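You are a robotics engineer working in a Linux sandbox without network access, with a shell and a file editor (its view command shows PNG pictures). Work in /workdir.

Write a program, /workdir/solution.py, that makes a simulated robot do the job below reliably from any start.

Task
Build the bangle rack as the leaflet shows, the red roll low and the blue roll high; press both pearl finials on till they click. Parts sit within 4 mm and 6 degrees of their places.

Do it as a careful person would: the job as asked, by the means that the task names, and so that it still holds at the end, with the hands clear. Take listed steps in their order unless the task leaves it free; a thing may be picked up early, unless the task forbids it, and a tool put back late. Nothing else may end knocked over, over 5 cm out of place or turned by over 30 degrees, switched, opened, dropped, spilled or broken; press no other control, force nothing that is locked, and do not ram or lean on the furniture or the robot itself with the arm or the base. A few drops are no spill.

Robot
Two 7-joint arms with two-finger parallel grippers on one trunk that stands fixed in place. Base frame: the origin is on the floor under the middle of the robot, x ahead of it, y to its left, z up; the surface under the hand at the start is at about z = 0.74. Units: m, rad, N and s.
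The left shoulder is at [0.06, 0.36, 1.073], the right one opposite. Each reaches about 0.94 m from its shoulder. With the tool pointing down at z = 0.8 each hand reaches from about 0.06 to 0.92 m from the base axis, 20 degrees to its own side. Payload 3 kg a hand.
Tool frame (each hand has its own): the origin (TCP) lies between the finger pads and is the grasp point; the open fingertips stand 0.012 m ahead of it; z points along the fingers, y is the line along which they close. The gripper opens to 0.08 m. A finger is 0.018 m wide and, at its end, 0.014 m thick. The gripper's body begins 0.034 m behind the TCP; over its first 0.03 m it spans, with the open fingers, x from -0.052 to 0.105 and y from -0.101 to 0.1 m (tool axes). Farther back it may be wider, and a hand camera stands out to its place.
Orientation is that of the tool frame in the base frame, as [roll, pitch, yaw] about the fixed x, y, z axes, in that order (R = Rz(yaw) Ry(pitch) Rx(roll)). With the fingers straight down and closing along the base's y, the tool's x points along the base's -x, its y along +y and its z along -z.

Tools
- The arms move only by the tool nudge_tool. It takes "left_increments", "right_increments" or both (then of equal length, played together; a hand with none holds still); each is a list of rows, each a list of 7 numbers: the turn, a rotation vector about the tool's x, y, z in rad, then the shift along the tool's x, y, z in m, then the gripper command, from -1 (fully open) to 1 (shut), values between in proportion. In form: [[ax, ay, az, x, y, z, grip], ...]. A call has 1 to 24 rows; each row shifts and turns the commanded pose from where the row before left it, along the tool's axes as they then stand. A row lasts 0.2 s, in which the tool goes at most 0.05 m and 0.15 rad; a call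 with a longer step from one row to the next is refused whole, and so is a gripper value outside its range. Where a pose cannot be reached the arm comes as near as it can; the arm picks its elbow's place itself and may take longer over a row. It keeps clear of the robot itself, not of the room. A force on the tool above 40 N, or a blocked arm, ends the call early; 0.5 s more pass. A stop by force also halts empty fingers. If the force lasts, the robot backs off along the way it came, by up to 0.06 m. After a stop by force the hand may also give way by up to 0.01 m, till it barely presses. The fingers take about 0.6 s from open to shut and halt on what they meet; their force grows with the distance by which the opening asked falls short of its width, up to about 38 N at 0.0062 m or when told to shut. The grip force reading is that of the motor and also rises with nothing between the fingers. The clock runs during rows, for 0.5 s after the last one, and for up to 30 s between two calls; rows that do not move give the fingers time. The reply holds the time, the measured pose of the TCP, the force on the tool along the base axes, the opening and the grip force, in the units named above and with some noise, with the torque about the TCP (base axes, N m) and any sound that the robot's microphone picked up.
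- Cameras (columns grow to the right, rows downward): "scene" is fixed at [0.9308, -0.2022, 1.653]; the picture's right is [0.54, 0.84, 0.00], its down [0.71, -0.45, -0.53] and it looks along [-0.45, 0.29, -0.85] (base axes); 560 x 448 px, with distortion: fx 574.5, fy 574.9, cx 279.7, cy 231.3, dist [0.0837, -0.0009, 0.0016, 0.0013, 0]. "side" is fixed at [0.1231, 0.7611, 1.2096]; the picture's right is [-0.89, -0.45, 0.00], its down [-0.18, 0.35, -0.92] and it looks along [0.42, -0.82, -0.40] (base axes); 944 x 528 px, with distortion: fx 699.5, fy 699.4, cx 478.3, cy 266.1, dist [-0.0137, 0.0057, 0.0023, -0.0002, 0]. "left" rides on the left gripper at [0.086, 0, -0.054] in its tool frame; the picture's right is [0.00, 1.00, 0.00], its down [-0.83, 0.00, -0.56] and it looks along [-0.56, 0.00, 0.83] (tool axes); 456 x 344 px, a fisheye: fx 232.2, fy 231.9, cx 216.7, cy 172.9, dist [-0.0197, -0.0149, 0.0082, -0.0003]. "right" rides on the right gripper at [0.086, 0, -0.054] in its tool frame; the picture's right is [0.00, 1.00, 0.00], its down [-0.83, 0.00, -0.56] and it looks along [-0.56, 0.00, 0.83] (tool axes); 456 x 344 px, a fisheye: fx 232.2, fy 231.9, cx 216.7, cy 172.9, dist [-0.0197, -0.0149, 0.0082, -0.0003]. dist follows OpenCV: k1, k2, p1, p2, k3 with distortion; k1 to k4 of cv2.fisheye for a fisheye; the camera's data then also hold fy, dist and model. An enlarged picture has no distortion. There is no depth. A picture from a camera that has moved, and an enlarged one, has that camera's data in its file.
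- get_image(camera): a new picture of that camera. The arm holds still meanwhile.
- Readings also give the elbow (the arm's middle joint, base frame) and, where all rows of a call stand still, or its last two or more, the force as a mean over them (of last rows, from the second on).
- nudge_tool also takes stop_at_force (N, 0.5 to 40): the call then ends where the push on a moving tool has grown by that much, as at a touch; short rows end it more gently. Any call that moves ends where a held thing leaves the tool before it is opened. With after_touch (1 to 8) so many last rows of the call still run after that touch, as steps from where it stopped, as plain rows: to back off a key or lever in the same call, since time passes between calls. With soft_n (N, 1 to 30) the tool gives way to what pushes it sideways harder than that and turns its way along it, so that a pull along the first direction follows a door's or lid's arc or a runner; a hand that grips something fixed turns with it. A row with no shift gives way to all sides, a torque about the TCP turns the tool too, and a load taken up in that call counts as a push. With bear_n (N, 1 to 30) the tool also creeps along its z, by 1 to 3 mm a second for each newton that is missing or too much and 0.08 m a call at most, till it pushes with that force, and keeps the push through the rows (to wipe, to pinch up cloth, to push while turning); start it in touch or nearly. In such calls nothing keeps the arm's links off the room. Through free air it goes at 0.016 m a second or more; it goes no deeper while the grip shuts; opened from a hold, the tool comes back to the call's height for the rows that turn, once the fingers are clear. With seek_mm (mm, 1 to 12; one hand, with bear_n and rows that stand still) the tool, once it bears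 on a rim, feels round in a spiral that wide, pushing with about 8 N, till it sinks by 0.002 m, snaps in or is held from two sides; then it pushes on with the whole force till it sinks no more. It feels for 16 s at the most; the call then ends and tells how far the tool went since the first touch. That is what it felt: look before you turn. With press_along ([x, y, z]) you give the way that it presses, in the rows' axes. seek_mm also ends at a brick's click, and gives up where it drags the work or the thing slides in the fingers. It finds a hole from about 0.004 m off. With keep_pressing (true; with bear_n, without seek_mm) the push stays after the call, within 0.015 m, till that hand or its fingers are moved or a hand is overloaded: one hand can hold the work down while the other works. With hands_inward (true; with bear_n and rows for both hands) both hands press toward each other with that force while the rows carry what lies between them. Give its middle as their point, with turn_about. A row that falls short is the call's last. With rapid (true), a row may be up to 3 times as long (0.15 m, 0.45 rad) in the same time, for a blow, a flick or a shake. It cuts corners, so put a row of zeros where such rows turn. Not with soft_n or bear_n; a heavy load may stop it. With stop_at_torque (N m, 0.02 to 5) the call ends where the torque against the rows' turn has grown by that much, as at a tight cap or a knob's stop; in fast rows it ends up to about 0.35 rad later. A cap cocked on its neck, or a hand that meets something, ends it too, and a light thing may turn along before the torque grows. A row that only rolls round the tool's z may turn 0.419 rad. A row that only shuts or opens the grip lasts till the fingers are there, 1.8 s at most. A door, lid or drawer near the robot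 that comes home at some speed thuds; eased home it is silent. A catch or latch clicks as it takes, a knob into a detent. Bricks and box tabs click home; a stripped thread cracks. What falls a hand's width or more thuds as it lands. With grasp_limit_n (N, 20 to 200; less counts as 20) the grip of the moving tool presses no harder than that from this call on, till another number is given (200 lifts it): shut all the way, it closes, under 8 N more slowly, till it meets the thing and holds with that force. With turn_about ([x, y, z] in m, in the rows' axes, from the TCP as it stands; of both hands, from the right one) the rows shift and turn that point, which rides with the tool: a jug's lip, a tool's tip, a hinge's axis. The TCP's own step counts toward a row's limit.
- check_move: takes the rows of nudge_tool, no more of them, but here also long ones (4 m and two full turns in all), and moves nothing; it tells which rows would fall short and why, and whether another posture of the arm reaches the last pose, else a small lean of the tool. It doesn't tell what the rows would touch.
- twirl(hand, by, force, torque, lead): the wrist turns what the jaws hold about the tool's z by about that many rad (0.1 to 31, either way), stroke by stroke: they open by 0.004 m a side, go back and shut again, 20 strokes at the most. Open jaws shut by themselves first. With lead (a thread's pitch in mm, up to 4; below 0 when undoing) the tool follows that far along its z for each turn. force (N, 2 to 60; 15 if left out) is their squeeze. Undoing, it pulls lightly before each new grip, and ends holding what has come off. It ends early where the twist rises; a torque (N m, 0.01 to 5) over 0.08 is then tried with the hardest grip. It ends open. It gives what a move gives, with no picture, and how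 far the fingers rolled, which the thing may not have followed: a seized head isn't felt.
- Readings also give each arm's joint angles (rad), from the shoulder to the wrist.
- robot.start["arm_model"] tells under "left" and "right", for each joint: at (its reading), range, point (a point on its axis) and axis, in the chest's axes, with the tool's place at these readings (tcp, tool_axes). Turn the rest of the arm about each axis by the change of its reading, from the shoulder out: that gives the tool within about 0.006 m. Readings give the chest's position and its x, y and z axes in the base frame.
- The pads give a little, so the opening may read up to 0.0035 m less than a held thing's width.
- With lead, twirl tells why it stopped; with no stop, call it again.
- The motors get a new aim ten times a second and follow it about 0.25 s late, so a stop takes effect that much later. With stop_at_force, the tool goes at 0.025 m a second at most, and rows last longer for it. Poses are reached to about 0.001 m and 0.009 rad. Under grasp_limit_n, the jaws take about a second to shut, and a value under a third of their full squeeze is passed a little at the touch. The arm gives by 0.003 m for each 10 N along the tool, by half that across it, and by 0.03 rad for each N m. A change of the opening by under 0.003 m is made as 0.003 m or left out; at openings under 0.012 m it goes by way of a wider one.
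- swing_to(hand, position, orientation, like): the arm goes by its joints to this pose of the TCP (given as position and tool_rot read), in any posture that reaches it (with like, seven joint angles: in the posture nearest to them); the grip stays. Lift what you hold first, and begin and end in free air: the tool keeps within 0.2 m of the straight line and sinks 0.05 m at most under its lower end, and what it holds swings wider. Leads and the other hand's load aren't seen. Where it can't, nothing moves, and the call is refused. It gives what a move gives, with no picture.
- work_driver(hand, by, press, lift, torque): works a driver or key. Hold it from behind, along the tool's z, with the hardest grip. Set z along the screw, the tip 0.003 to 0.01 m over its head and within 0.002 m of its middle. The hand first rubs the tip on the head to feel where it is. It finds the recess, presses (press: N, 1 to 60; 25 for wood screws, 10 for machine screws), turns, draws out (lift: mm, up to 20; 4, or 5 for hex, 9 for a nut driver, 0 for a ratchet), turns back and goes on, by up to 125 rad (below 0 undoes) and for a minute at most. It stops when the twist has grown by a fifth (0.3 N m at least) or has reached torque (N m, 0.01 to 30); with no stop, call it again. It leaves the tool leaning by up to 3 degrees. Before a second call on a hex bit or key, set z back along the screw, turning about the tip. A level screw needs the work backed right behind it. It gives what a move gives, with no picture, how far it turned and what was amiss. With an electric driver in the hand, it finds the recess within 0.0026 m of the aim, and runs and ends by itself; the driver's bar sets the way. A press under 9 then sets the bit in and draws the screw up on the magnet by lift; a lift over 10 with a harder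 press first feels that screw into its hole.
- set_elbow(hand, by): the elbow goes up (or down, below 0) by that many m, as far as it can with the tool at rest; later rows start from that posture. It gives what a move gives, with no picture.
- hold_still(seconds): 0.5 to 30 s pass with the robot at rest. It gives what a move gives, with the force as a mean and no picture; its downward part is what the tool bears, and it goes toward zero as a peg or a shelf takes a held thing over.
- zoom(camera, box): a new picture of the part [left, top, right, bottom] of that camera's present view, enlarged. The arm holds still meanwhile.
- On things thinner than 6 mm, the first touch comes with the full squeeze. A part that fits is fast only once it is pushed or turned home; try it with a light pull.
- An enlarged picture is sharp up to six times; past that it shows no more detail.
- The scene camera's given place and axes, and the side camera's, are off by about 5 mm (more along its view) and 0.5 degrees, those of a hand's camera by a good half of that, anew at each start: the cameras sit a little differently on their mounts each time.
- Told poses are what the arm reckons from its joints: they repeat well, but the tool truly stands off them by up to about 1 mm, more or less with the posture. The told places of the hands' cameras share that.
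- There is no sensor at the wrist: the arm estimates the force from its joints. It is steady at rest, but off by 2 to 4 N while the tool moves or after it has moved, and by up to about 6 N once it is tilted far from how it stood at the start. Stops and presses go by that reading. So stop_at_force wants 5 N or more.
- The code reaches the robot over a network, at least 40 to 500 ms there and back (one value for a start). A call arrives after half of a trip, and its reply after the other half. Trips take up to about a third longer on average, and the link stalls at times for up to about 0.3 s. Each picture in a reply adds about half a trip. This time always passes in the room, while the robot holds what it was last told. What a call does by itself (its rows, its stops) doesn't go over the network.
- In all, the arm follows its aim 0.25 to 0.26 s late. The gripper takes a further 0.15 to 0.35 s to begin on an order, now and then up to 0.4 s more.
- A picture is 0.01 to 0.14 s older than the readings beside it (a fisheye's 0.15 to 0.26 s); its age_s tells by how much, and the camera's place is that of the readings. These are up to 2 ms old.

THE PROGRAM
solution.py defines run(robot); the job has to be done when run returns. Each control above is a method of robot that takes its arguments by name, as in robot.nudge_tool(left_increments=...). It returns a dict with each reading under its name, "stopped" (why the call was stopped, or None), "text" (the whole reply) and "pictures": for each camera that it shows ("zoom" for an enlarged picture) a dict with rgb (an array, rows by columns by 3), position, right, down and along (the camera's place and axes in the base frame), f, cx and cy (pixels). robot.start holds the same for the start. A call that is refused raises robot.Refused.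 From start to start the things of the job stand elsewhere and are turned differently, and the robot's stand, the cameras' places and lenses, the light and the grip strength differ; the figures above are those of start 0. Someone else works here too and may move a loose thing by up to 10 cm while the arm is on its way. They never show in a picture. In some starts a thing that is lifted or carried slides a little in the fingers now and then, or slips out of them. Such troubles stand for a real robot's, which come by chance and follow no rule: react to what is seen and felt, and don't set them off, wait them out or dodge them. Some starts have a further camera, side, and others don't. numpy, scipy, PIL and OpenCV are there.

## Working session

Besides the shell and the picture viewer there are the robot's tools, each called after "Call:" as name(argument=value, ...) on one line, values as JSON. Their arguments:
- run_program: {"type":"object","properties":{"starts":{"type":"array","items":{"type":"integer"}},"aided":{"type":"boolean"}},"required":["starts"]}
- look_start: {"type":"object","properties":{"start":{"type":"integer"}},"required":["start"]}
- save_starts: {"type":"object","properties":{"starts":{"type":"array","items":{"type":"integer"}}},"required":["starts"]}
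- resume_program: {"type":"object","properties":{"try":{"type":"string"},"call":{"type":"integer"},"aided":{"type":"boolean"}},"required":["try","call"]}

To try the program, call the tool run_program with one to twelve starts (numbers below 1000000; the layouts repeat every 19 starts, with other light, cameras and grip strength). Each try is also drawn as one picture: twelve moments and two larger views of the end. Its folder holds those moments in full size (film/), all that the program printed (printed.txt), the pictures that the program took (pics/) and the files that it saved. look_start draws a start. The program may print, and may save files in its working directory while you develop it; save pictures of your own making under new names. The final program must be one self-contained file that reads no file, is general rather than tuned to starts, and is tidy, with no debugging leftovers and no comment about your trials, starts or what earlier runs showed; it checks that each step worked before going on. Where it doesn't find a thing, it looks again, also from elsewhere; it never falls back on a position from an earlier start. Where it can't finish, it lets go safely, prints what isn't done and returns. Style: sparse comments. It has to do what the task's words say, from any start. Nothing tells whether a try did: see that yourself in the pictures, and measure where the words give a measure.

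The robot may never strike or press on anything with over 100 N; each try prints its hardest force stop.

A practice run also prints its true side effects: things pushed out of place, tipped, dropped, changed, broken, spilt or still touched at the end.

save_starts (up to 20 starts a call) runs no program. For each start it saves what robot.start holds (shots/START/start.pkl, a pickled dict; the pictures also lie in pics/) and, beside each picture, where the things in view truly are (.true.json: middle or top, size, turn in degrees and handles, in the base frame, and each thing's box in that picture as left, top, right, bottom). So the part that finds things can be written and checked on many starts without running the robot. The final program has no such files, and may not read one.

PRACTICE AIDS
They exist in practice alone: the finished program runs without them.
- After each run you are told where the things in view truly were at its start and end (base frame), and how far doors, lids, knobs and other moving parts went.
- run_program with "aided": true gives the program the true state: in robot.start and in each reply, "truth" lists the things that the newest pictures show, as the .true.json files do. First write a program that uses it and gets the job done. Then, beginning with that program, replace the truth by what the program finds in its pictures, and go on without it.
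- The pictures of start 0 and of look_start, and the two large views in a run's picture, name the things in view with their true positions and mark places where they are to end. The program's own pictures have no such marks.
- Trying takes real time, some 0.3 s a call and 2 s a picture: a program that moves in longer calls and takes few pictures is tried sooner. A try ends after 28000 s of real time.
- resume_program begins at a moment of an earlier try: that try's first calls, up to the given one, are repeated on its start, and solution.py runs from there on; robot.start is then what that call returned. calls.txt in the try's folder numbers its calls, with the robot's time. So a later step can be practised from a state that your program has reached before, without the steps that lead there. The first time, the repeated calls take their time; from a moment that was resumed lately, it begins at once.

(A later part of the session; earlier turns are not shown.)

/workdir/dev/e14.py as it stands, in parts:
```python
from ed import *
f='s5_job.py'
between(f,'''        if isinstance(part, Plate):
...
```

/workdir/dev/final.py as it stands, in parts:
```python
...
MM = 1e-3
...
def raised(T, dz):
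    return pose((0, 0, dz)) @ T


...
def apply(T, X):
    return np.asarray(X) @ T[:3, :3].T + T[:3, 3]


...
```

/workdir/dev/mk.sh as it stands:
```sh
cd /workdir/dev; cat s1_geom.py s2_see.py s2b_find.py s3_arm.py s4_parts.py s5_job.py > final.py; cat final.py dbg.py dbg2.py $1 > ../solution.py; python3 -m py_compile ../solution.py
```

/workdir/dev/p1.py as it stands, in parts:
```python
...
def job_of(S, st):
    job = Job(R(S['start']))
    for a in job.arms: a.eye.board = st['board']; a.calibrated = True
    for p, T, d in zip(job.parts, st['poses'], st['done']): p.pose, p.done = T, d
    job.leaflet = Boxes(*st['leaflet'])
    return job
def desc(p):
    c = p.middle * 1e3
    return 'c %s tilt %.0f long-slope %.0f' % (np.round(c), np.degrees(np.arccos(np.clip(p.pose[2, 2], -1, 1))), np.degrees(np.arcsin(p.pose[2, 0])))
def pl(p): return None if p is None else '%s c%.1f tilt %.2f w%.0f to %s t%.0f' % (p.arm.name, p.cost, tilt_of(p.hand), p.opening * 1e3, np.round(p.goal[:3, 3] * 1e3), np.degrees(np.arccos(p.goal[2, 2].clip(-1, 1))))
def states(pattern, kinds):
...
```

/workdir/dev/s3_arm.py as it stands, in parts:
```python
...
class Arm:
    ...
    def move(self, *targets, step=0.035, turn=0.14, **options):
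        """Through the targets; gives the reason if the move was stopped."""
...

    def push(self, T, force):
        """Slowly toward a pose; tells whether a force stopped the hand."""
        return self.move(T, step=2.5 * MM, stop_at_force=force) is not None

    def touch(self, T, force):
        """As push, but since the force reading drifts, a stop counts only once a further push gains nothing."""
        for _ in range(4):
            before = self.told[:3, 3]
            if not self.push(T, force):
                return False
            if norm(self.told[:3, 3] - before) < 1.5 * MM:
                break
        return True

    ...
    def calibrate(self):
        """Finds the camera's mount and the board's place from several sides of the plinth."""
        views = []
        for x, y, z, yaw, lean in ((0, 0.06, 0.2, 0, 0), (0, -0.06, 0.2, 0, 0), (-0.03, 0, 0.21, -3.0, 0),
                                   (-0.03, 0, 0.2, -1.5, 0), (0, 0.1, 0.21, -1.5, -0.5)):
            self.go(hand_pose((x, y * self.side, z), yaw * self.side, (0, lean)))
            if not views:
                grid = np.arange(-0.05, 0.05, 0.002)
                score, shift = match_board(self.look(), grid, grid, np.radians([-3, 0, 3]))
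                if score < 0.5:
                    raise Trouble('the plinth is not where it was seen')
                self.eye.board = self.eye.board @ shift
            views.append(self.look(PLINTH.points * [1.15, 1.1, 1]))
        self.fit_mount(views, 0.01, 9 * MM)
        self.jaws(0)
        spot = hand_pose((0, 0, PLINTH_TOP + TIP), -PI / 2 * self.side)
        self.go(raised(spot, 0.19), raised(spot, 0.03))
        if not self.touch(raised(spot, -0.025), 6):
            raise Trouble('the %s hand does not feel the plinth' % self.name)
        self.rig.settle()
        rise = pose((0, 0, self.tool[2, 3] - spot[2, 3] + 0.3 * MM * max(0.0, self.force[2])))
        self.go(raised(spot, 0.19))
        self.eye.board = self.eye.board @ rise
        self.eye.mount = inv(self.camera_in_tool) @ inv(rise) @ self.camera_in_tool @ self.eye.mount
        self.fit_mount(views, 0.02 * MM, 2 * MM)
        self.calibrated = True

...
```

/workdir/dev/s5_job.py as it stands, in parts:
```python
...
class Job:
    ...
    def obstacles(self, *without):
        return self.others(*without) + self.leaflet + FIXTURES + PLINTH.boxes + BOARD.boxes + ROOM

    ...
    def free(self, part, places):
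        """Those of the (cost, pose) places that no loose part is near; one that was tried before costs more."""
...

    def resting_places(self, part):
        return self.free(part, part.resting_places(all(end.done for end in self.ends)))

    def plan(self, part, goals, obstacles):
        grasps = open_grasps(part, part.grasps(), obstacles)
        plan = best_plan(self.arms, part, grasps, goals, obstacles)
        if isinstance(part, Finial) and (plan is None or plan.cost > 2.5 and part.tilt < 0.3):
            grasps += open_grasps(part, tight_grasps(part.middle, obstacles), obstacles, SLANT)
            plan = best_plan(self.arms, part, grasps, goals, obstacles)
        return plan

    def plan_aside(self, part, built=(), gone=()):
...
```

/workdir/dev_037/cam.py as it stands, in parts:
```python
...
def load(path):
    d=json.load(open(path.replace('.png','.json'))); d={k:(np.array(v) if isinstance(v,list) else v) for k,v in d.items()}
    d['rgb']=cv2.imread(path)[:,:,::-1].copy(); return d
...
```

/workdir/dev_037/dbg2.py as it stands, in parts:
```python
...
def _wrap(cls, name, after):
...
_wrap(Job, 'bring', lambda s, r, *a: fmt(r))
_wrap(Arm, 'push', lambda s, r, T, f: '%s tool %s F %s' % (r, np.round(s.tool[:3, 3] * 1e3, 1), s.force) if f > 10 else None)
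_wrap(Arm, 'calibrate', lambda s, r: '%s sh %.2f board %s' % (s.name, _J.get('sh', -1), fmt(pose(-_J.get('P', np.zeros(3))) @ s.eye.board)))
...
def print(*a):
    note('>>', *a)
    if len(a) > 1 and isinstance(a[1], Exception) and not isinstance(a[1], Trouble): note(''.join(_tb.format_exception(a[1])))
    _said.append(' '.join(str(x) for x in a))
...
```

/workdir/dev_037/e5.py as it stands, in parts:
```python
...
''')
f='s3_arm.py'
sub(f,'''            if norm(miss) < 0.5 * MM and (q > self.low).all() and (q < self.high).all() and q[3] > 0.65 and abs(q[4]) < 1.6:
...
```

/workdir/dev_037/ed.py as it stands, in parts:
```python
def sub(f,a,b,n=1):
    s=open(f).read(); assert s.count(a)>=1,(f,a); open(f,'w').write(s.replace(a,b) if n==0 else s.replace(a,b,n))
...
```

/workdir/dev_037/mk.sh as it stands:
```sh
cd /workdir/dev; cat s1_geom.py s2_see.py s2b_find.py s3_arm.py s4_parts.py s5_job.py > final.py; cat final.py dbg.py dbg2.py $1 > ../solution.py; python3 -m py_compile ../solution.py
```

Call:
run_program(starts=[2018,2000,2001,2003,2006,2013,2015,2017], aided=true)

```text
start 2018: the program ran to its end; ended at 722 s after 486 calls; force stops 0; side effects: none; picture: runs/048_start2018/film.png
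truly, at the start (base frame, m): rack end middle [0.483, 0.19, 0.822], turned -90.0 degrees; rack end middle [0.473, -0.11, 0.822], turned 90.0 degrees; tie rail middle [0.328, 0.04, 0.766], turned -90.0 degrees; bangle roll middle [0.533, 0.44, 0.755], turned 169.0 degrees; bangle roll middle [0.474, -0.246, 0.766], turned 70.0 degrees; pearl finial middle [0.324, 0.259, 0.76], turned 107.0 degrees; pearl finial middle [0.344, -0.083, 0.76], turned 69.0 degrees; rack plinth middle [0.438, 0.04, 0.763], turned -90.0 degrees; grey work board middle [0.438, 0.04, 0.755], turned -90.0 degrees; bangle rack leaflet middle [0.718, -0.032, 0.873], turned -87.0 degrees
truly, at the end (base frame, m): rack end middle [0.443, 0.115, 0.826], turned -90.0 degrees; rack end middle [0.462, -0.445, 0.744], turned 136.0 degrees; tie rail middle [0.328, 0.04, 0.766], turned -90.0 degrees; bangle roll middle [0.533, 0.44, 0.755], turned 169.0 degrees; bangle roll middle [0.474, -0.247, 0.766], turned 70.0 degrees; pearl finial middle [0.324, 0.259, 0.76], turned 107.0 degrees; pearl finial middle [0.344, -0.083, 0.76], turned 69.0 degrees
drops {0: 2, 1: 1}; the right end is not seen where it lay | the right end is not to be found | the right end is not to be found | the right end is not to be found | the right end is not to be found | gave up after 6 tries |  right end, tie rail, red roll, blue roll

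start 2000: the program ran to its end; ended at 528 s after 325 calls; force stops 0; side effects: none; picture: runs/048_start2000/film.png
truly, at the start (base frame, m): rack end middle [0.533, 0.14, 0.822], turned -90.0 degrees; rack end middle [0.523, -0.16, 0.822], turned 90.0 degrees; tie rail middle [0.378, -0.01, 0.766], turned -90.0 degrees; bangle roll middle [0.508, 0.225, 0.77], turned 0.0 degrees; bangle roll middle [0.48, -0.302, 0.765], turned -104.0 degrees; pearl finial middle [0.489, 0.171, 0.76], turned -12.0 degrees; pearl finial middle [0.602, -0.062, 0.76], turned -116.0 degrees; rack plinth middle [0.488, -0.01, 0.763], turned -90.0 degrees; bangle rack leaflet middle [0.779, -0.084, 0.873], turned -80.0 degrees; grey work board middle [0.488, -0.01, 0.755], turned -90.0 degrees
truly, at the end (base frame, m): rack end middle [0.493, 0.065, 0.826], turned -90.0 degrees; rack end middle [0.493, -0.085, 0.826], turned -90.0 degrees; tie rail middle [0.378, -0.01, 0.766], turned -90.0 degrees; bangle roll middle [0.508, 0.225, 0.77], turned 0.0 degrees; bangle roll middle [0.529, -0.314, 0.764], turned -104.0 degrees; pearl finial middle [0.489, 0.171, 0.76], turned -12.0 degrees; pearl finial middle [0.393, -0.235, 0.76], turned -116.0 degrees
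drops {0: 1, 1: 2};  tie rail, red roll, blue roll, finial, f

start 2001: the program ran to its end; ended at 393 s after 234 calls; force stops 0; side effects: none; picture: runs/048_start2001/film.png
truly, at the start (base frame, m): rack end middle [0.633, 0.19, 0.822], turned -90.0 degrees; rack end middle [0.623, -0.11, 0.822], turned 90.0 degrees; tie rail middle [0.478, 0.04, 0.766], turned -90.0 degrees; bangle roll middle [0.509, 0.25, 0.767], turned 97.0 degrees; bangle roll middle [0.614, -0.235, 0.767], turned -105.0 degrees; pearl finial middle [0.459, 0.278, 0.76], turned 4.0 degrees; pearl finial middle [0.424, -0.214, 0.748], turned 51.0 degrees; rack plinth middle [0.588, 0.04, 0.763], turned -90.0 degrees; grey work board middle [0.588, 0.04, 0.755], turned -90.0 degrees
truly, at the end (base frame, m): rack end middle [0.593, 0.115, 0.826], turned -90.0 degrees; rack end middle [0.593, -0.035, 0.826], turned -90.0 degrees; tie rail middle [0.478, 0.04, 0.766], turned -90.0 degrees; bangle roll middle [0.516, 0.251, 0.767], turned 97.0 degrees; bangle roll middle [0.617, -0.236, 0.767], turned -105.0 degrees; pearl finial middle [0.459, 0.278, 0.76], turned 4.0 degrees; pearl finial middle [0.424, -0.214, 0.748], turned 51.0 degrees
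drops {0: 2, 1: 1};  tie rail, red roll, blue roll, finial, f

start 2003: the program ran to its end; ended at 887 s after 606 calls; force stops 1, the hardest at 40 N; side effects: none; picture: runs/048_start2003/film.png
truly, at the start (base frame, m): rack end middle [0.683, 0.09, 0.822], turned -90.0 degrees; rack end middle [0.673, -0.21, 0.822], turned 90.0 degrees; tie rail middle [0.528, -0.06, 0.766], turned -90.0 degrees; bangle roll middle [0.517, 0.37, 0.755], turned -153.0 degrees; bangle roll middle [0.523, -0.324, 0.767], turned 76.0 degrees; pearl finial middle [0.5, -0.044, 0.76], turned 39.0 degrees; pearl finial middle [0.765, -0.252, 0.76], turned 128.0 degrees; rack plinth middle [0.638, -0.06, 0.763], turned -90.0 degrees; grey work board middle [0.638, -0.06, 0.755], turned -90.0 degrees; bangle rack leaflet middle [0.944, -0.044, 0.873], turned -78.0 degrees
truly, at the end (base frame, m): rack end middle [0.643, 0.015, 0.826], turned -90.0 degrees; rack end middle [0.643, -0.135, 0.826], turned -90.0 degrees; tie rail middle [0.528, -0.06, 0.766], turned -90.0 degrees; bangle roll middle [0.517, 0.37, 0.755], turned -153.0 degrees; bangle roll middle [0.526, -0.325, 0.767], turned 76.0 degrees; pearl finial middle [0.5, -0.044, 0.76], turned 39.0 degrees; pearl finial middle [0.765, -0.252, 0.76], turned 128.0 degrees
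drops {0: 2, 1: 2}; the left end does not get into its place |  tie rail, red roll, blue roll, finial, f

start 2006: the program ran to its end; ended at 435 s after 289 calls; force stops 0; side effects: none; picture: runs/048_start2006/film.png
truly, at the start (base frame, m): rack end middle [0.533, 0.14, 0.822], turned -90.0 degrees; rack end middle [0.523, -0.16, 0.822], turned 90.0 degrees; tie rail middle [0.378, -0.01, 0.766], turned -90.0 degrees; bangle roll middle [0.555, 0.172, 0.767], turned 0.0 degrees; bangle roll middle [0.607, -0.019, 0.767], turned 87.0 degrees; pearl finial middle [0.491, 0.296, 0.748], turned 59.0 degrees; pearl finial middle [0.431, -0.184, 0.76], turned -152.0 degrees; rack plinth middle [0.488, -0.01, 0.763], turned -90.0 degrees; bangle rack leaflet middle [0.801, 0.027, 0.873], turned -84.0 degrees; grey work board middle [0.488, -0.01, 0.755], turned -90.0 degrees
truly, at the end (base frame, m): rack end middle [0.493, 0.065, 0.826], turned -90.0 degrees; rack end middle [0.493, -0.085, 0.826], turned -90.0 degrees; tie rail middle [0.378, -0.01, 0.766], turned -90.0 degrees; bangle roll middle [0.555, 0.172, 0.767], turned 0.0 degrees; bangle roll middle [0.601, -0.019, 0.767], turned 87.0 degrees; pearl finial middle [0.446, 0.32, 0.748], turned 58.0 degrees; pearl finial middle [0.431, -0.184, 0.76], turned -152.0 degrees
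drops {0: 2, 1: 1};  tie rail, red roll, blue roll, finial, f

start 2013: the program ran to its end; ended at 575 s after 411 calls; force stops 1, the hardest at 40 N; side effects: none; picture: runs/048_start2013/film.png
truly, at the start (base frame, m): rack end middle [0.533, 0.19, 0.822], turned -90.0 degrees; rack end middle [0.523, -0.11, 0.822], turned 90.0 degrees; tie rail middle [0.378, 0.04, 0.766], turned -90.0 degrees; bangle roll middle [0.421, 0.317, 0.767], turned -5.0 degrees; bangle roll middle [0.382, -0.181, 0.767], turned 115.0 degrees; pearl finial middle [0.653, 0.193, 0.748], turned 116.0 degrees; pearl finial middle [0.424, 0.226, 0.76], turned 80.0 degrees; bangle rack leaflet middle [0.759, -0.032, 0.873], turned -89.0 degrees; rack plinth middle [0.488, 0.04, 0.763], turned -90.0 degrees; grey work board middle [0.488, 0.04, 0.755], turned -90.0 degrees
truly, at the end (base frame, m): rack end middle [0.493, 0.115, 0.826], turned -90.0 degrees; rack end middle [0.493, -0.035, 0.826], turned -90.0 degrees; tie rail middle [0.378, 0.04, 0.766], turned -90.0 degrees; bangle roll middle [0.421, 0.317, 0.767], turned -5.0 degrees; bangle roll middle [0.382, -0.181, 0.767], turned 115.0 degrees; pearl finial middle [0.653, 0.193, 0.748], turned 116.0 degrees; pearl finial middle [0.424, 0.226, 0.76], turned 80.0 degrees
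drops {0: 2, 1: 2}; the right hand was stopped: stopped in ro |  tie rail, red roll, blue roll, finial, f

start 2015: the program ran to its end; ended at 436 s after 261 calls; force stops 0; side effects: none; picture: runs/048_start2015/film.png
truly, at the start (base frame, m): rack end middle [0.583, 0.19, 0.822], turned -90.0 degrees; rack end middle [0.573, -0.11, 0.822], turned 90.0 degrees; tie rail middle [0.428, 0.04, 0.766], turned -90.0 degrees; bangle roll middle [0.523, 0.307, 0.767], turned 7.0 degrees; bangle roll middle [0.528, -0.17, 0.767], turned -13.0 degrees; pearl finial middle [0.664, 0.236, 0.76], turned -129.0 degrees; pearl finial middle [0.36, 0.125, 0.749], turned 56.0 degrees; rack plinth middle [0.538, 0.04, 0.763], turned -90.0 degrees; grey work board middle [0.538, 0.04, 0.755], turned -90.0 degrees; bangle rack leaflet middle [0.804, 0.102, 0.873], turned -88.0 degrees
truly, at the end (base frame, m): rack end middle [0.543, 0.115, 0.826], turned -90.0 degrees; rack end middle [0.543, -0.035, 0.826], turned -89.0 degrees; tie rail middle [0.428, 0.04, 0.766], turned -90.0 degrees; bangle roll middle [0.522, 0.316, 0.767], turned 6.0 degrees; bangle roll middle [0.53, -0.163, 0.767], turned -13.0 degrees; pearl finial middle [0.664, 0.236, 0.76], turned -129.0 degrees; pearl finial middle [0.36, 0.125, 0.749], turned 56.0 degrees
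drops {0: 2, 1: 1};  tie rail, red roll, blue roll, finial, f

start 2017: the program ran to its end; ended at 640 s after 416 calls; force stops 0; side effects: none; picture: runs/048_start2017/film.png
truly, at the start (base frame, m): rack end middle [0.583, 0.09, 0.822], turned -90.0 degrees; rack end middle [0.573, -0.21, 0.822], turned 90.0 degrees; tie rail middle [0.428, -0.06, 0.766], turned -90.0 degrees; bangle roll middle [0.443, 0.2, 0.767], turned -123.0 degrees; bangle roll middle [0.558, -0.295, 0.77], turned 0.0 degrees; pearl finial middle [0.421, 0.07, 0.76], turned -61.0 degrees; pearl finial middle [0.542, -0.338, 0.76], turned -60.0 degrees; rack plinth middle [0.538, -0.06, 0.763], turned -90.0 degrees; grey work board middle [0.538, -0.06, 0.755], turned -90.0 degrees; bangle rack leaflet middle [0.796, -0.072, 0.873], turned -89.0 degrees
truly, at the end (base frame, m): rack end middle [0.543, 0.015, 0.826], turned -90.0 degrees; rack end middle [0.543, -0.135, 0.826], turned -90.0 degrees; tie rail middle [0.428, -0.06, 0.766], turned -90.0 degrees; bangle roll middle [0.445, 0.199, 0.767], turned -123.0 degrees; bangle roll middle [0.558, -0.295, 0.77], turned 0.0 degrees; pearl finial middle [0.421, 0.07, 0.76], turned -61.0 degrees; pearl finial middle [0.517, -0.321, 0.76], turned 144.0 degrees
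drops {0: 2, 1: 2};  tie rail, red roll, blue roll, finial, f
```

```bash
cd /workdir/runs; echo == 2018; grep -E '>>|FORCED|take |sweep |ELBOW|study|spot|bring' 048_start2018/notes.txt | cut -c1-160 | sed -n 8,50p; echo == 2003;  grep -E '>>|FORCED|take |sweep |ELBOW|nudge_tool' 048_start2003/notes.txt | cut -c1-150; echo == 2013; grep -B6 -A3 'passed its limit' 048_start2013/notes.txt | cut -c1-180 | head -14
```

```text
== 2018
#91 t145 study_finial True finial L21 sh 0.15 est [ -93.8 -122.6    8.1] err [0.2 0.4 0.1] yaw 69.0 tilt 0 hole 0.0
#91 t145 spot True finial L21 sh 0.15 est [ -93.8 -122.6    8.1] err [0.2 0.4 0.1] yaw 69.0 tilt 0
#102 t169 study True left end L23 sh 0.96 est [ 45.1 150.   71.7] err [0.1 0.  1.7] yaw -90.0 tilt 0 off 85.3
#102 take left end left c0.55 hand [ 67.1 150.1 104.7   0.    0.   -0.2] w0.030 to [ 0. 75.] t0
>> trouble: FORCED DROP left end f0.66 at [ 27.  75. 147.]
#129 t204 spot True left end L28 sh 0.92 est [23.2 59.9 25.7] err [ 0.2 -1.1 -0.3] yaw 103.0 tilt 90 cpu4.1
#138 t218 study True left end L30 sh 1.00 est [22.6 60.6 26.4] err [-0.4 -0.4  0.4] yaw 103.0 tilt 90 off 137.7
#138 take left end left c3.81 hand [60.4  4.1 38.2 -1.6  0.   0.5] w0.072 to [ 0. 75.] t0
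>> trouble: FORCED DROP left end f0.70 at [ 48.  68. 178.]
#167 t264 spot True left end L35 sh 0.92 est [10.9 73.7 44.2] err [-0.1 -0.3  0.2] yaw -90.0 tilt 56 cpu4.3
#177 t281 study True left end L37 sh 1.00 est [11.1 73.9 45. ] err [ 0.1 -0.1  1. ] yaw -90.0 tilt 56 off 78.9
#177 take left end left c2.89 hand [51.2 30.8 79.3 -1.6  0.  -0.3] w0.072 to [ 0. 75.] t0
#190 t299 bring [ 0. 75.  4.] [0. 0. 0.]
#211 t327 study True left end L44 sh 0.98 est [ 4.5 74.8 75.5] err [-0.5 -0.2  1.5] yaw -90.0 tilt 0 off 1.3
#222 t351 study True right end L46 sh 0.95 est [  35.  -149.8   71.1] err [-0.   0.2  1.1] yaw 90.0 tilt 0 off 180.3
#222 take right end right c0.78 hand [  13.  -150.1  104.1    3.1   -0.    -0.2] w0.030 to [  0. -75.] t0
>> trouble: FORCED DROP right end f0.70 at [ 23. -91. 158.]
#249 t386 spot True right end L51 sh 0.89 est [-35.4 -73.2  26. ] err [ 0.6 -1.2 -0. ] yaw -132.0 tilt 90 cpu4.3
#258 t402 study True right end L53 sh 0.99 est [-36.  -72.2  26.4] err [-0.  -0.2  0.4] yaw -132.0 tilt 90 off 176.4
#258 take right end right c12.07 hand [   3.3 -121.8   36.8    2.3   -0.     0.2] w0.072 to [  94. -406.] t90
#272 t427 bring [  93.8 -406.1   -8. ] [ -516.  1927. -1927.]
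#291 t454 study True right end L59 sh 0.94 est [ 123.6 -467.2   -7.8] err [0.6 0.8 0.2] yaw -139.0 tilt 90 off 505.2
#291 take right end right c11.67 hand [  96.7 -410.     0.6    2.1   -0.     0. ] w0.072 to [ 162. -415.] t90
#302 t469 bring [ 162.2 -415.3   -8. ] [ -516. -1927.  1927.]
#322 t500 study True right end L65 sh 0.95 est [ 122.8 -474.6   -7.6] err [0.8 0.4 0.4] yaw 161.0 tilt 90 off 517.0
#322 take right end right c13.10 hand [ 158.3 -422.3    3.7   -2.1    0.     0.5] w0.072 to [  52. -461.] t90
>> trouble: the right end is not seen where it lay
#337 t523 study False right end L68 sh 0.03 est [ 122.8 -474.6   -7.6] err [98.8 10.4  0.4] yaw 136.0 tilt 90 off 517.0
#343 t530 spot False right end L70 sh 0.23 
#346 t533 spot False right end L71 sh 0.24 
#349 t537 spot False right end L72 sh 0.19 
#352 t541 spot False right end L73 sh 0.21 
#355 t545 spot False right end L74 sh 0.17 
#359 t551 spot False right end L75 sh 0.13 
#362 t556 spot False right end L76 sh 0.15 
#365 t560 spot False right end L77 sh 0.13 
#368 t563 spot False right end L78 sh 0.13 
#371 t567 spot False right end L79 sh 0.17 
>> trouble: the right end is not to be found
#381 t578 spot False right end L82 sh 0.25 
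#384 t581 spot False right end L83 sh 0.24 
#387 t585 spot False right end L84 sh 0.24 
#390 t589 spot False right end L85 sh 0.21 
== 2003
#95 take left end left c0.21 hand [ 67.  150.  104.3  -0.   -0.   -0.2] w0.030 to [ 0. 75.] t0
>> trouble: FORCED DROP left end f0.79 at [ 28.  75. 146.]
#136 take left end right c11.48 hand [58.8 -5.2 39.2  2.7  0.1 -0.3] w0.072 to [  38. -325.] t90
#170 take left end right c11.10 hand [  42.3 -332.     1.2    2.1    0.     0. ] w0.072 to [  78. -415.] t90
#201 take left end right c11.29 hand [  82.1 -422.     1.4    2.1   -0.    -0. ] w0.072 to [ 146. -406.] t90
   #218 nudge_tool ['stopped in row 1 (right hand): the force on the tool passed its limit at 40 N (the readings are from after the stop); the command
#233 take left end right c11.22 hand [ 143.5 -412.7    1.2    1.     0.    -0. ] w0.072 to [ 106. -316.] t90
#266 take left end right c11.87 hand [  82.8 -447.     1.7    1.     0.     0. ] w0.072 to [  12. -389.] t90
#299 take left end right c11.23 hand [ 138.5 -343.3    0.9   -0.    -0.    -0. ] w0.072 to [  52. -479.] t90
#332 take left end right c12.11 hand [ 177.8 -434.2    1.4   -0.     0.     0. ] w0.072 to [ -98. -389.] t90
#364 take left end right c4.56 hand [  27.6 -344.4    4.2   -0.    -0.     0.7] w0.072 to [ 40. 150.] t0
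>> trouble: the left end does not get into its place
#407 take left end left c0.81 hand [ 12.4 150.  104.4  -3.1   0.   -0.2] w0.030 to [ 0. 75.] t0
>> trouble: FORCED DROP left end f0.64 at [ 23.  94. 156.]
#443 take left end left c3.81 hand [-67.1  20.2  38.1  -2.5   0.    0.7] w0.072 to [ 0. 75.] t0
#489 take right end right c0.91 hand [  13.2 -150.   104.3    3.1    0.    -0.2] w0.030 to [  0. -75.] t0
>> trouble: FORCED DROP right end f0.15 at [  15. -136.  156.]
   #507 nudge_tool ['right hand out of reach, approached as far as the arm can: row 18 (row 18: the arm is stretched; short by 0.005 m and 0.017 rad)'
#534 take right end left c1.77 hand [ 15.7 149.1 112.   -3.1   0.   -0. ] w0.030 to [  0. -75.] t0
>> trouble: FORCED DROP right end f0.46 at [ 20.  32. 283.]
#570 take right end right c3.78 hand [ 53.3 -76.   35.9   1.5   0.3  -0.3] w0.072 to [  0. -75.] t0
>> not done: tie rail, red roll, blue roll, finial, finial
== 2013
   match_board 0.93 [492.  40.   0.] [0. 0. 0.]
   match_board 0.87 [-2. -2.  0.] [0. 0. 0.]
   #23 nudge_tool ['stopped in row 14 (left hand): the force on the tool passed its limit at 40 N (the readings are from after the stop); the commanded pose is now the measured one
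#24 t34 touch True tool [-0.1  0.6 33.8] F [-0.6  2.2  3.2]
#26 t37 calibrate left sh 0.99 board [ 0.1 -0.8  1.1] [-1. -0. -1.]
   match_board 0.87 [-10.  -2.   0.] [0. 0. 0.]
```

```bash
cd /workdir/dev; python3 - <<'E'
from ed import *
sub('s5_job.py',"""    def resting_places(self, part):
        return self.free(part, part.resting_places(all(end.done for end in self.ends)))
""","""    def resting_places(self, part):
        places = self.free(part, part.resting_places(all(end.done for end in self.ends)))
        upright = [(cost, T) for cost, T in places if T[2, 2] > 0.9]

        def stays_flat(T):
            laid = copy.copy(part)
            laid.pose = T
            return isinstance(part, Plate) and abs(T[2, 2]) < 0.1 and not self.plan(laid, upright, self.obstacles(part))

        return [(cost + 6 * stays_flat(T), T) for cost, T in places]
""")
sub('s3_arm.py','''    def push(self, T, force):
        """Slowly toward a pose; tells whether a force stopped the hand."""
        return self.move(T, step=2.5 * MM, stop_at_force=force) is not None

    def touch(self, T, force):''','''    def push(self, T, force, step=2.5 * MM):
        """Slowly toward a pose; tells whether a force stopped the hand."""
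        return self.move(T, step=step, stop_at_force=force) is not None

    def touch(self, T, force, step=2.5 * MM):''')
sub('s3_arm.py',"            if not self.push(T, force):","            if not self.push(T, force, step):")
sub('s3_arm.py',"if not self.touch(raised(spot, -0.025), 6):","if not self.touch(raised(spot, -0.025), 6, 1.5 * MM):")
sub('dbg2.py',"_wrap(Arm, 'push', lambda s, r, T, f:","_wrap(Arm, 'push', lambda s, r, T, f, *a:")
E
cat > p13.py <<'E'
from p1 import *
for r,ns in (('048_start2003',(136,170,201)),('048_start2018',(258,291,322))):
    S=pickle.load(open(f'/workdir/runs/{r}/states.pkl','rb'))
    for st in S['states']:
        if st['n'] in ns:
            job=job_of(S,st); p=job.parts[st['k']]; t0=time.time()
            R_=job.resting_places(p)
            if st['n']==ns[0]: print([(tuple(np.round(apply(T,p.shape.points).mean(0)[:2]*1e3).astype(int).tolist()), int(np.degrees(np.arctan2(T[1,2],T[0,2]))), int(T[2,1])) for c,T in R_ if 7<c<13 and T[1,3]<0])
            q=job.plan(p,R_,job.obstacles(p))
            print(r,st['n'],desc(p),len(R_),sum(c>13 for c,_ in R_),pl(q),'%.0fs'%(time.time()-t0),flush=True)
E
python3 p13.py
```

```text
[((-30, -380), 0, 1), ((-30, -380), 0, -1), ((-30, -380), -59, 1), ((-30, -380), -59, -1), ((-30, -380), -89, -1), ((-30, -380), -119, -1), ((80, -380), 0, -1), ((80, -380), -59, -1), ((80, -380), -89, 1), ((80, -380), -89, -1), ((80, -380), -119, -1)]
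048_start2003 136 c [114. -20.  15.] tilt 104 long-slope -6 46 12 right c11.5 tilt 0.27 w72 to [  71. -312.   -8.] t90 4s
048_start2003 170 c [  81. -380.   -7.] tilt 90 long-slope -0 46 12 right c11.2 tilt 0.01 w72 to [  71. -312.   -8.] t90 4s
048_start2003 201 c [ 121. -470.   -7.] tilt 90 long-slope 0 46 12 right c11.3 tilt 0.00 w72 to [  71. -312.   -8.] t90 4s
[((120, -470), 0, 1), ((120, -470), 0, -1)]
048_start2018 258 c [-32. -71.  26.] tilt 90 long-slope 0 17 6 right c12.3 tilt 0.25 w72 to [  52. -461.   -8.] t90 1s
048_start2018 291 c [ 119. -468.   -8.] tilt 90 long-slope -0 17 6 right c11.9 tilt 0.24 w72 to [  52. -461.   -8.] t90 1s
048_start2018 322 c [ 120. -471.   -8.] tilt 90 long-slope -0 17 6 right c13.1 tilt 0.50 w72 to [  52. -461.   -8.] t90 1s
```

```bash
cd /workdir/dev; printf 'UPTO, KINDS, NDROP, SEED = 7, [3, 4, 5, 6], 1, 4\nFRANGE = (0.1, 1.0)\n' > extra.py; cat stress.py >> extra.py; sh mk.sh extra.py
```

```text
(no output)
```

Call:
run_program(starts=[2002,2005,2007,2010,2012,2014,2019,2020], aided=true)

```text
start 2002: the program ran to its end; ended at 772 s after 530 calls; force stops 0; side effects: none; picture: runs/049_start2002/film.png
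truly, at the start (base frame, m): rack end middle [0.533, 0.19, 0.822], turned -90.0 degrees; rack end middle [0.523, -0.11, 0.822], turned 90.0 degrees; tie rail middle [0.378, 0.04, 0.766], turned -90.0 degrees; bangle roll middle [0.433, 0.398, 0.756], turned -109.0 degrees; bangle roll middle [0.424, -0.206, 0.77], turned -161.0 degrees; pearl finial middle [0.364, -0.113, 0.76], turned 97.0 degrees; pearl finial middle [0.612, -0.136, 0.76], turned -108.0 degrees; bangle rack leaflet middle [0.781, 0.081, 0.873], turned -88.0 degrees; rack plinth middle [0.488, 0.04, 0.763], turned -90.0 degrees; grey work board middle [0.488, 0.04, 0.755], turned -90.0 degrees
truly, at the end (base frame, m): rack end middle [0.493, 0.116, 0.827], turned -90.0 degrees; rack end middle [0.493, -0.035, 0.826], turned -90.0 degrees; tie rail middle [0.489, 0.04, 0.855], turned -90.0 degrees; bangle roll middle [0.447, 0.04, 0.839], turned -90.0 degrees; bangle roll middle [0.531, 0.039, 0.879], turned -90.0 degrees; pearl finial middle [0.548, -0.035, 0.897], turned 127.0 degrees; pearl finial middle [0.548, 0.116, 0.897], turned -110.0 degrees
drops {3: 1, 4: 1, 5: 1, 6: 1}; is built

start 2005: the program ran to its end; ended at 1054 s after 586 calls; force stops 0; side effects: none; picture: runs/049_start2005/film.png
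truly, at the start (base frame, m): rack end middle [0.633, 0.09, 0.822], turned -90.0 degrees; rack end middle [0.623, -0.21, 0.822], turned 90.0 degrees; tie rail middle [0.478, -0.06, 0.766], turned -90.0 degrees; bangle roll middle [0.596, 0.193, 0.767], turned 137.0 degrees; bangle roll middle [0.519, -0.309, 0.767], turned -25.0 degrees; pearl finial middle [0.449, 0.133, 0.76], turned 142.0 degrees; pearl finial middle [0.463, -0.182, 0.76], turned 50.0 degrees; rack plinth middle [0.588, -0.06, 0.763], turned -90.0 degrees; grey work board middle [0.588, -0.06, 0.755], turned -90.0 degrees; bangle rack leaflet middle [0.897, -0.073, 0.873], turned -88.0 degrees
truly, at the end (base frame, m): rack end middle [0.593, 0.015, 0.827], turned -90.0 degrees; rack end middle [0.593, -0.135, 0.826], turned -90.0 degrees; tie rail middle [0.589, -0.06, 0.855], turned -90.0 degrees; bangle roll middle [0.547, -0.06, 0.839], turned 90.0 degrees; bangle roll middle [0.63, -0.059, 0.879], turned -90.0 degrees; pearl finial middle [0.648, 0.015, 0.897], turned 142.0 degrees; pearl finial middle [0.648, -0.135, 0.897], turned -19.0 degrees
drops {3: 1, 4: 1, 5: 1, 6: 1}; is built

start 2007: the program ran to its end; ended at 1201 s after 724 calls; force stops 0; side effects: none; picture: runs/049_start2007/film.png
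truly, at the start (base frame, m): rack end middle [0.483, 0.19, 0.822], turned -90.0 degrees; rack end middle [0.473, -0.11, 0.822], turned 90.0 degrees; tie rail middle [0.328, 0.04, 0.766], turned -90.0 degrees; bangle roll middle [0.476, 0.242, 0.767], turned -175.0 degrees; bangle roll middle [0.485, -0.149, 0.767], turned 169.0 degrees; pearl finial middle [0.541, 0.077, 0.76], turned 31.0 degrees; pearl finial middle [0.244, -0.124, 0.748], turned 98.0 degrees; bangle rack leaflet middle [0.714, -0.011, 0.873], turned -84.0 degrees; rack plinth middle [0.438, 0.04, 0.763], turned -90.0 degrees; grey work board middle [0.438, 0.04, 0.755], turned -90.0 degrees
truly, at the end (base frame, m): rack end middle [0.443, 0.115, 0.827], turned -90.0 degrees; rack end middle [0.443, -0.035, 0.826], turned -90.0 degrees; tie rail middle [0.438, 0.04, 0.855], turned -90.0 degrees; bangle roll middle [0.396, 0.04, 0.839], turned 90.0 degrees; bangle roll middle [0.479, 0.04, 0.879], turned 90.0 degrees; pearl finial middle [0.498, 0.114, 0.897], turned 39.0 degrees; pearl finial middle [0.498, -0.035, 0.897], turned -141.0 degrees
drops {3: 1, 4: 1, 5: 1, 6: 1}; the finial is not seen where it lay | is built

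start 2010: the program ran to its end; ended at 1300 s after 809 calls; force stops 0; side effects: none; picture: runs/049_start2010/film.png
truly, at the start (base frame, m): rack end middle [0.683, 0.09, 0.822], turned -90.0 degrees; rack end middle [0.673, -0.21, 0.822], turned 90.0 degrees; tie rail middle [0.528, -0.06, 0.766], turned -90.0 degrees; bangle roll middle [0.59, 0.145, 0.767], turned -12.0 degrees; bangle roll middle [0.572, -0.333, 0.767], turned 87.0 degrees; pearl finial middle [0.72, 0.261, 0.748], turned 47.0 degrees; pearl finial middle [0.748, -0.161, 0.76], turned 60.0 degrees; rack plinth middle [0.638, -0.06, 0.763], turned -90.0 degrees; grey work board middle [0.638, -0.06, 0.755], turned -90.0 degrees
truly, at the end (base frame, m): rack end middle [0.643, 0.015, 0.826], turned -90.0 degrees; rack end middle [0.643, -0.135, 0.826], turned -90.0 degrees; tie rail middle [0.638, -0.06, 0.855], turned -90.0 degrees; bangle roll middle [0.597, -0.061, 0.839], turned -90.0 degrees; bangle roll middle [0.68, -0.06, 0.879], turned 90.0 degrees; pearl finial middle [0.698, 0.015, 0.897], turned -54.0 degrees; pearl finial middle [0.698, -0.135, 0.897], turned 71.0 degrees
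drops {3: 1, 4: 1, 5: 1, 6: 1}; the blue roll slipped out of the fingers | the right hand was stopped: stopped in ro | the finial does not go into its place | the left hand was stopped: stopped in row | is built

start 2012: the program ran to its end; ended at 1040 s after 623 calls; force stops 0; side effects: none; picture: runs/049_start2012/film.png
truly, at the start (base frame, m): rack end middle [0.683, 0.19, 0.822], turned -90.0 degrees; rack end middle [0.673, -0.11, 0.822], turned 90.0 degrees; tie rail middle [0.528, 0.04, 0.766], turned -90.0 degrees; bangle roll middle [0.711, 0.314, 0.767], turned 155.0 degrees; bangle roll middle [0.639, -0.354, 0.755], turned 155.0 degrees; pearl finial middle [0.787, 0.128, 0.749], turned -157.0 degrees; pearl finial middle [0.76, 0.007, 0.76], turned 151.0 degrees; rack plinth middle [0.638, 0.04, 0.763], turned -90.0 degrees; grey work board middle [0.638, 0.04, 0.755], turned -90.0 degrees; bangle rack leaflet middle [0.927, 0.065, 0.873], turned -86.0 degrees
truly, at the end (base frame, m): rack end middle [0.643, 0.115, 0.826], turned -90.0 degrees; rack end middle [0.643, -0.035, 0.826], turned -90.0 degrees; tie rail middle [0.638, 0.041, 0.855], turned -90.0 degrees; bangle roll middle [0.596, 0.041, 0.839], turned 90.0 degrees; bangle roll middle [0.681, 0.041, 0.879], turned 90.0 degrees; pearl finial middle [0.698, 0.115, 0.897], turned 170.0 degrees; pearl finial middle [0.698, -0.034, 0.897], turned 150.0 degrees
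drops {3: 1, 4: 1, 5: 1, 6: 1}; is built

start 2014: the program ran to its end; ended at 936 s after 600 calls; force stops 0; side effects: none; picture: runs/049_start2014/film.png
truly, at the start (base frame, m): rack end middle [0.583, 0.19, 0.822], turned -90.0 degrees; rack end middle [0.573, -0.11, 0.822], turned 90.0 degrees; tie rail middle [0.428, 0.04, 0.766], turned -90.0 degrees; bangle roll middle [0.508, 0.275, 0.771], turned -15.0 degrees; bangle roll middle [0.541, -0.255, 0.765], turned -95.0 degrees; pearl finial middle [0.387, 0.033, 0.748], turned 174.0 degrees; pearl finial middle [0.403, -0.006, 0.76], turned -99.0 degrees; rack plinth middle [0.538, 0.04, 0.763], turned -90.0 degrees; bangle rack leaflet middle [0.843, 0.131, 0.873], turned -89.0 degrees; grey work board middle [0.538, 0.04, 0.755], turned -90.0 degrees
truly, at the end (base frame, m): rack end middle [0.543, 0.115, 0.827], turned -90.0 degrees; rack end middle [0.543, -0.035, 0.826], turned -90.0 degrees; tie rail middle [0.539, 0.04, 0.855], turned -90.0 degrees; bangle roll middle [0.497, 0.039, 0.839], turned -90.0 degrees; bangle roll middle [0.581, 0.041, 0.879], turned -90.0 degrees; pearl finial middle [0.598, 0.114, 0.897], turned -67.0 degrees; pearl finial middle [0.598, -0.035, 0.897], turned 153.0 degrees
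drops {3: 1, 4: 1, 5: 1, 6: 1}; is built

start 2019: the program ran to its end; ended at 1662 s after 902 calls; force stops 0; side effects: none; picture: runs/049_start2019/film.png
truly, at the start (base frame, m): rack end middle [0.533, 0.14, 0.822], turned -90.0 degrees; rack end middle [0.523, -0.16, 0.822], turned 90.0 degrees; tie rail middle [0.378, -0.01, 0.766], turned -90.0 degrees; bangle roll middle [0.508, 0.225, 0.77], turned 0.0 degrees; bangle roll middle [0.479, -0.303, 0.765], turned -104.0 degrees; pearl finial middle [0.489, 0.171, 0.76], turned -12.0 degrees; pearl finial middle [0.602, -0.062, 0.76], turned -116.0 degrees; rack plinth middle [0.488, -0.01, 0.763], turned -90.0 degrees; grey work board middle [0.488, -0.01, 0.755], turned -90.0 degrees; bangle rack leaflet middle [0.779, -0.084, 0.873], turned -80.0 degrees
truly, at the end (base frame, m): rack end middle [0.493, 0.065, 0.827], turned -90.0 degrees; rack end middle [0.493, -0.085, 0.826], turned -90.0 degrees; tie rail middle [0.489, -0.01, 0.855], turned -90.0 degrees; bangle roll middle [0.446, -0.011, 0.839], turned 90.0 degrees; bangle roll middle [0.531, -0.01, 0.879], turned -90.0 degrees; pearl finial middle [0.548, 0.064, 0.897], turned -22.0 degrees; pearl finial middle [0.548, -0.085, 0.897], turned 163.0 degrees
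drops {3: 1, 4: 1, 5: 1, 6: 1}; is built

start 2020: the program ran to its end; ended at 1799 s after 1217 calls; force stops 0; side effects: none; picture: runs/049_start2020/film.png
truly, at the start (base frame, m): rack end middle [0.633, 0.19, 0.822], turned -90.0 degrees; rack end middle [0.623, -0.11, 0.822], turned 90.0 degrees; tie rail middle [0.478, 0.04, 0.766], turned -90.0 degrees; bangle roll middle [0.509, 0.25, 0.767], turned 97.0 degrees; bangle roll middle [0.614, -0.235, 0.767], turned -105.0 degrees; pearl finial middle [0.459, 0.278, 0.76], turned 4.0 degrees; pearl finial middle [0.424, -0.214, 0.748], turned 51.0 degrees; rack plinth middle [0.588, 0.04, 0.763], turned -90.0 degrees; grey work board middle [0.588, 0.04, 0.755], turned -90.0 degrees; bangle rack leaflet middle [0.877, -0.069, 0.873], turned -101.0 degrees
truly, at the end (base frame, m): rack end middle [0.593, 0.115, 0.826], turned -90.0 degrees; rack end middle [0.593, -0.035, 0.826], turned -90.0 degrees; tie rail middle [0.588, 0.04, 0.855], turned -90.0 degrees; bangle roll middle [0.546, 0.04, 0.839], turned 90.0 degrees; bangle roll middle [0.63, 0.038, 0.879], turned -90.0 degrees; pearl finial middle [0.648, 0.115, 0.897], turned -68.0 degrees; pearl finial middle [0.648, -0.035, 0.897], turned 128.0 degrees
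drops {3: 1, 4: 1, 5: 1, 6: 1}; the finial is not seen where it lay | is built
```

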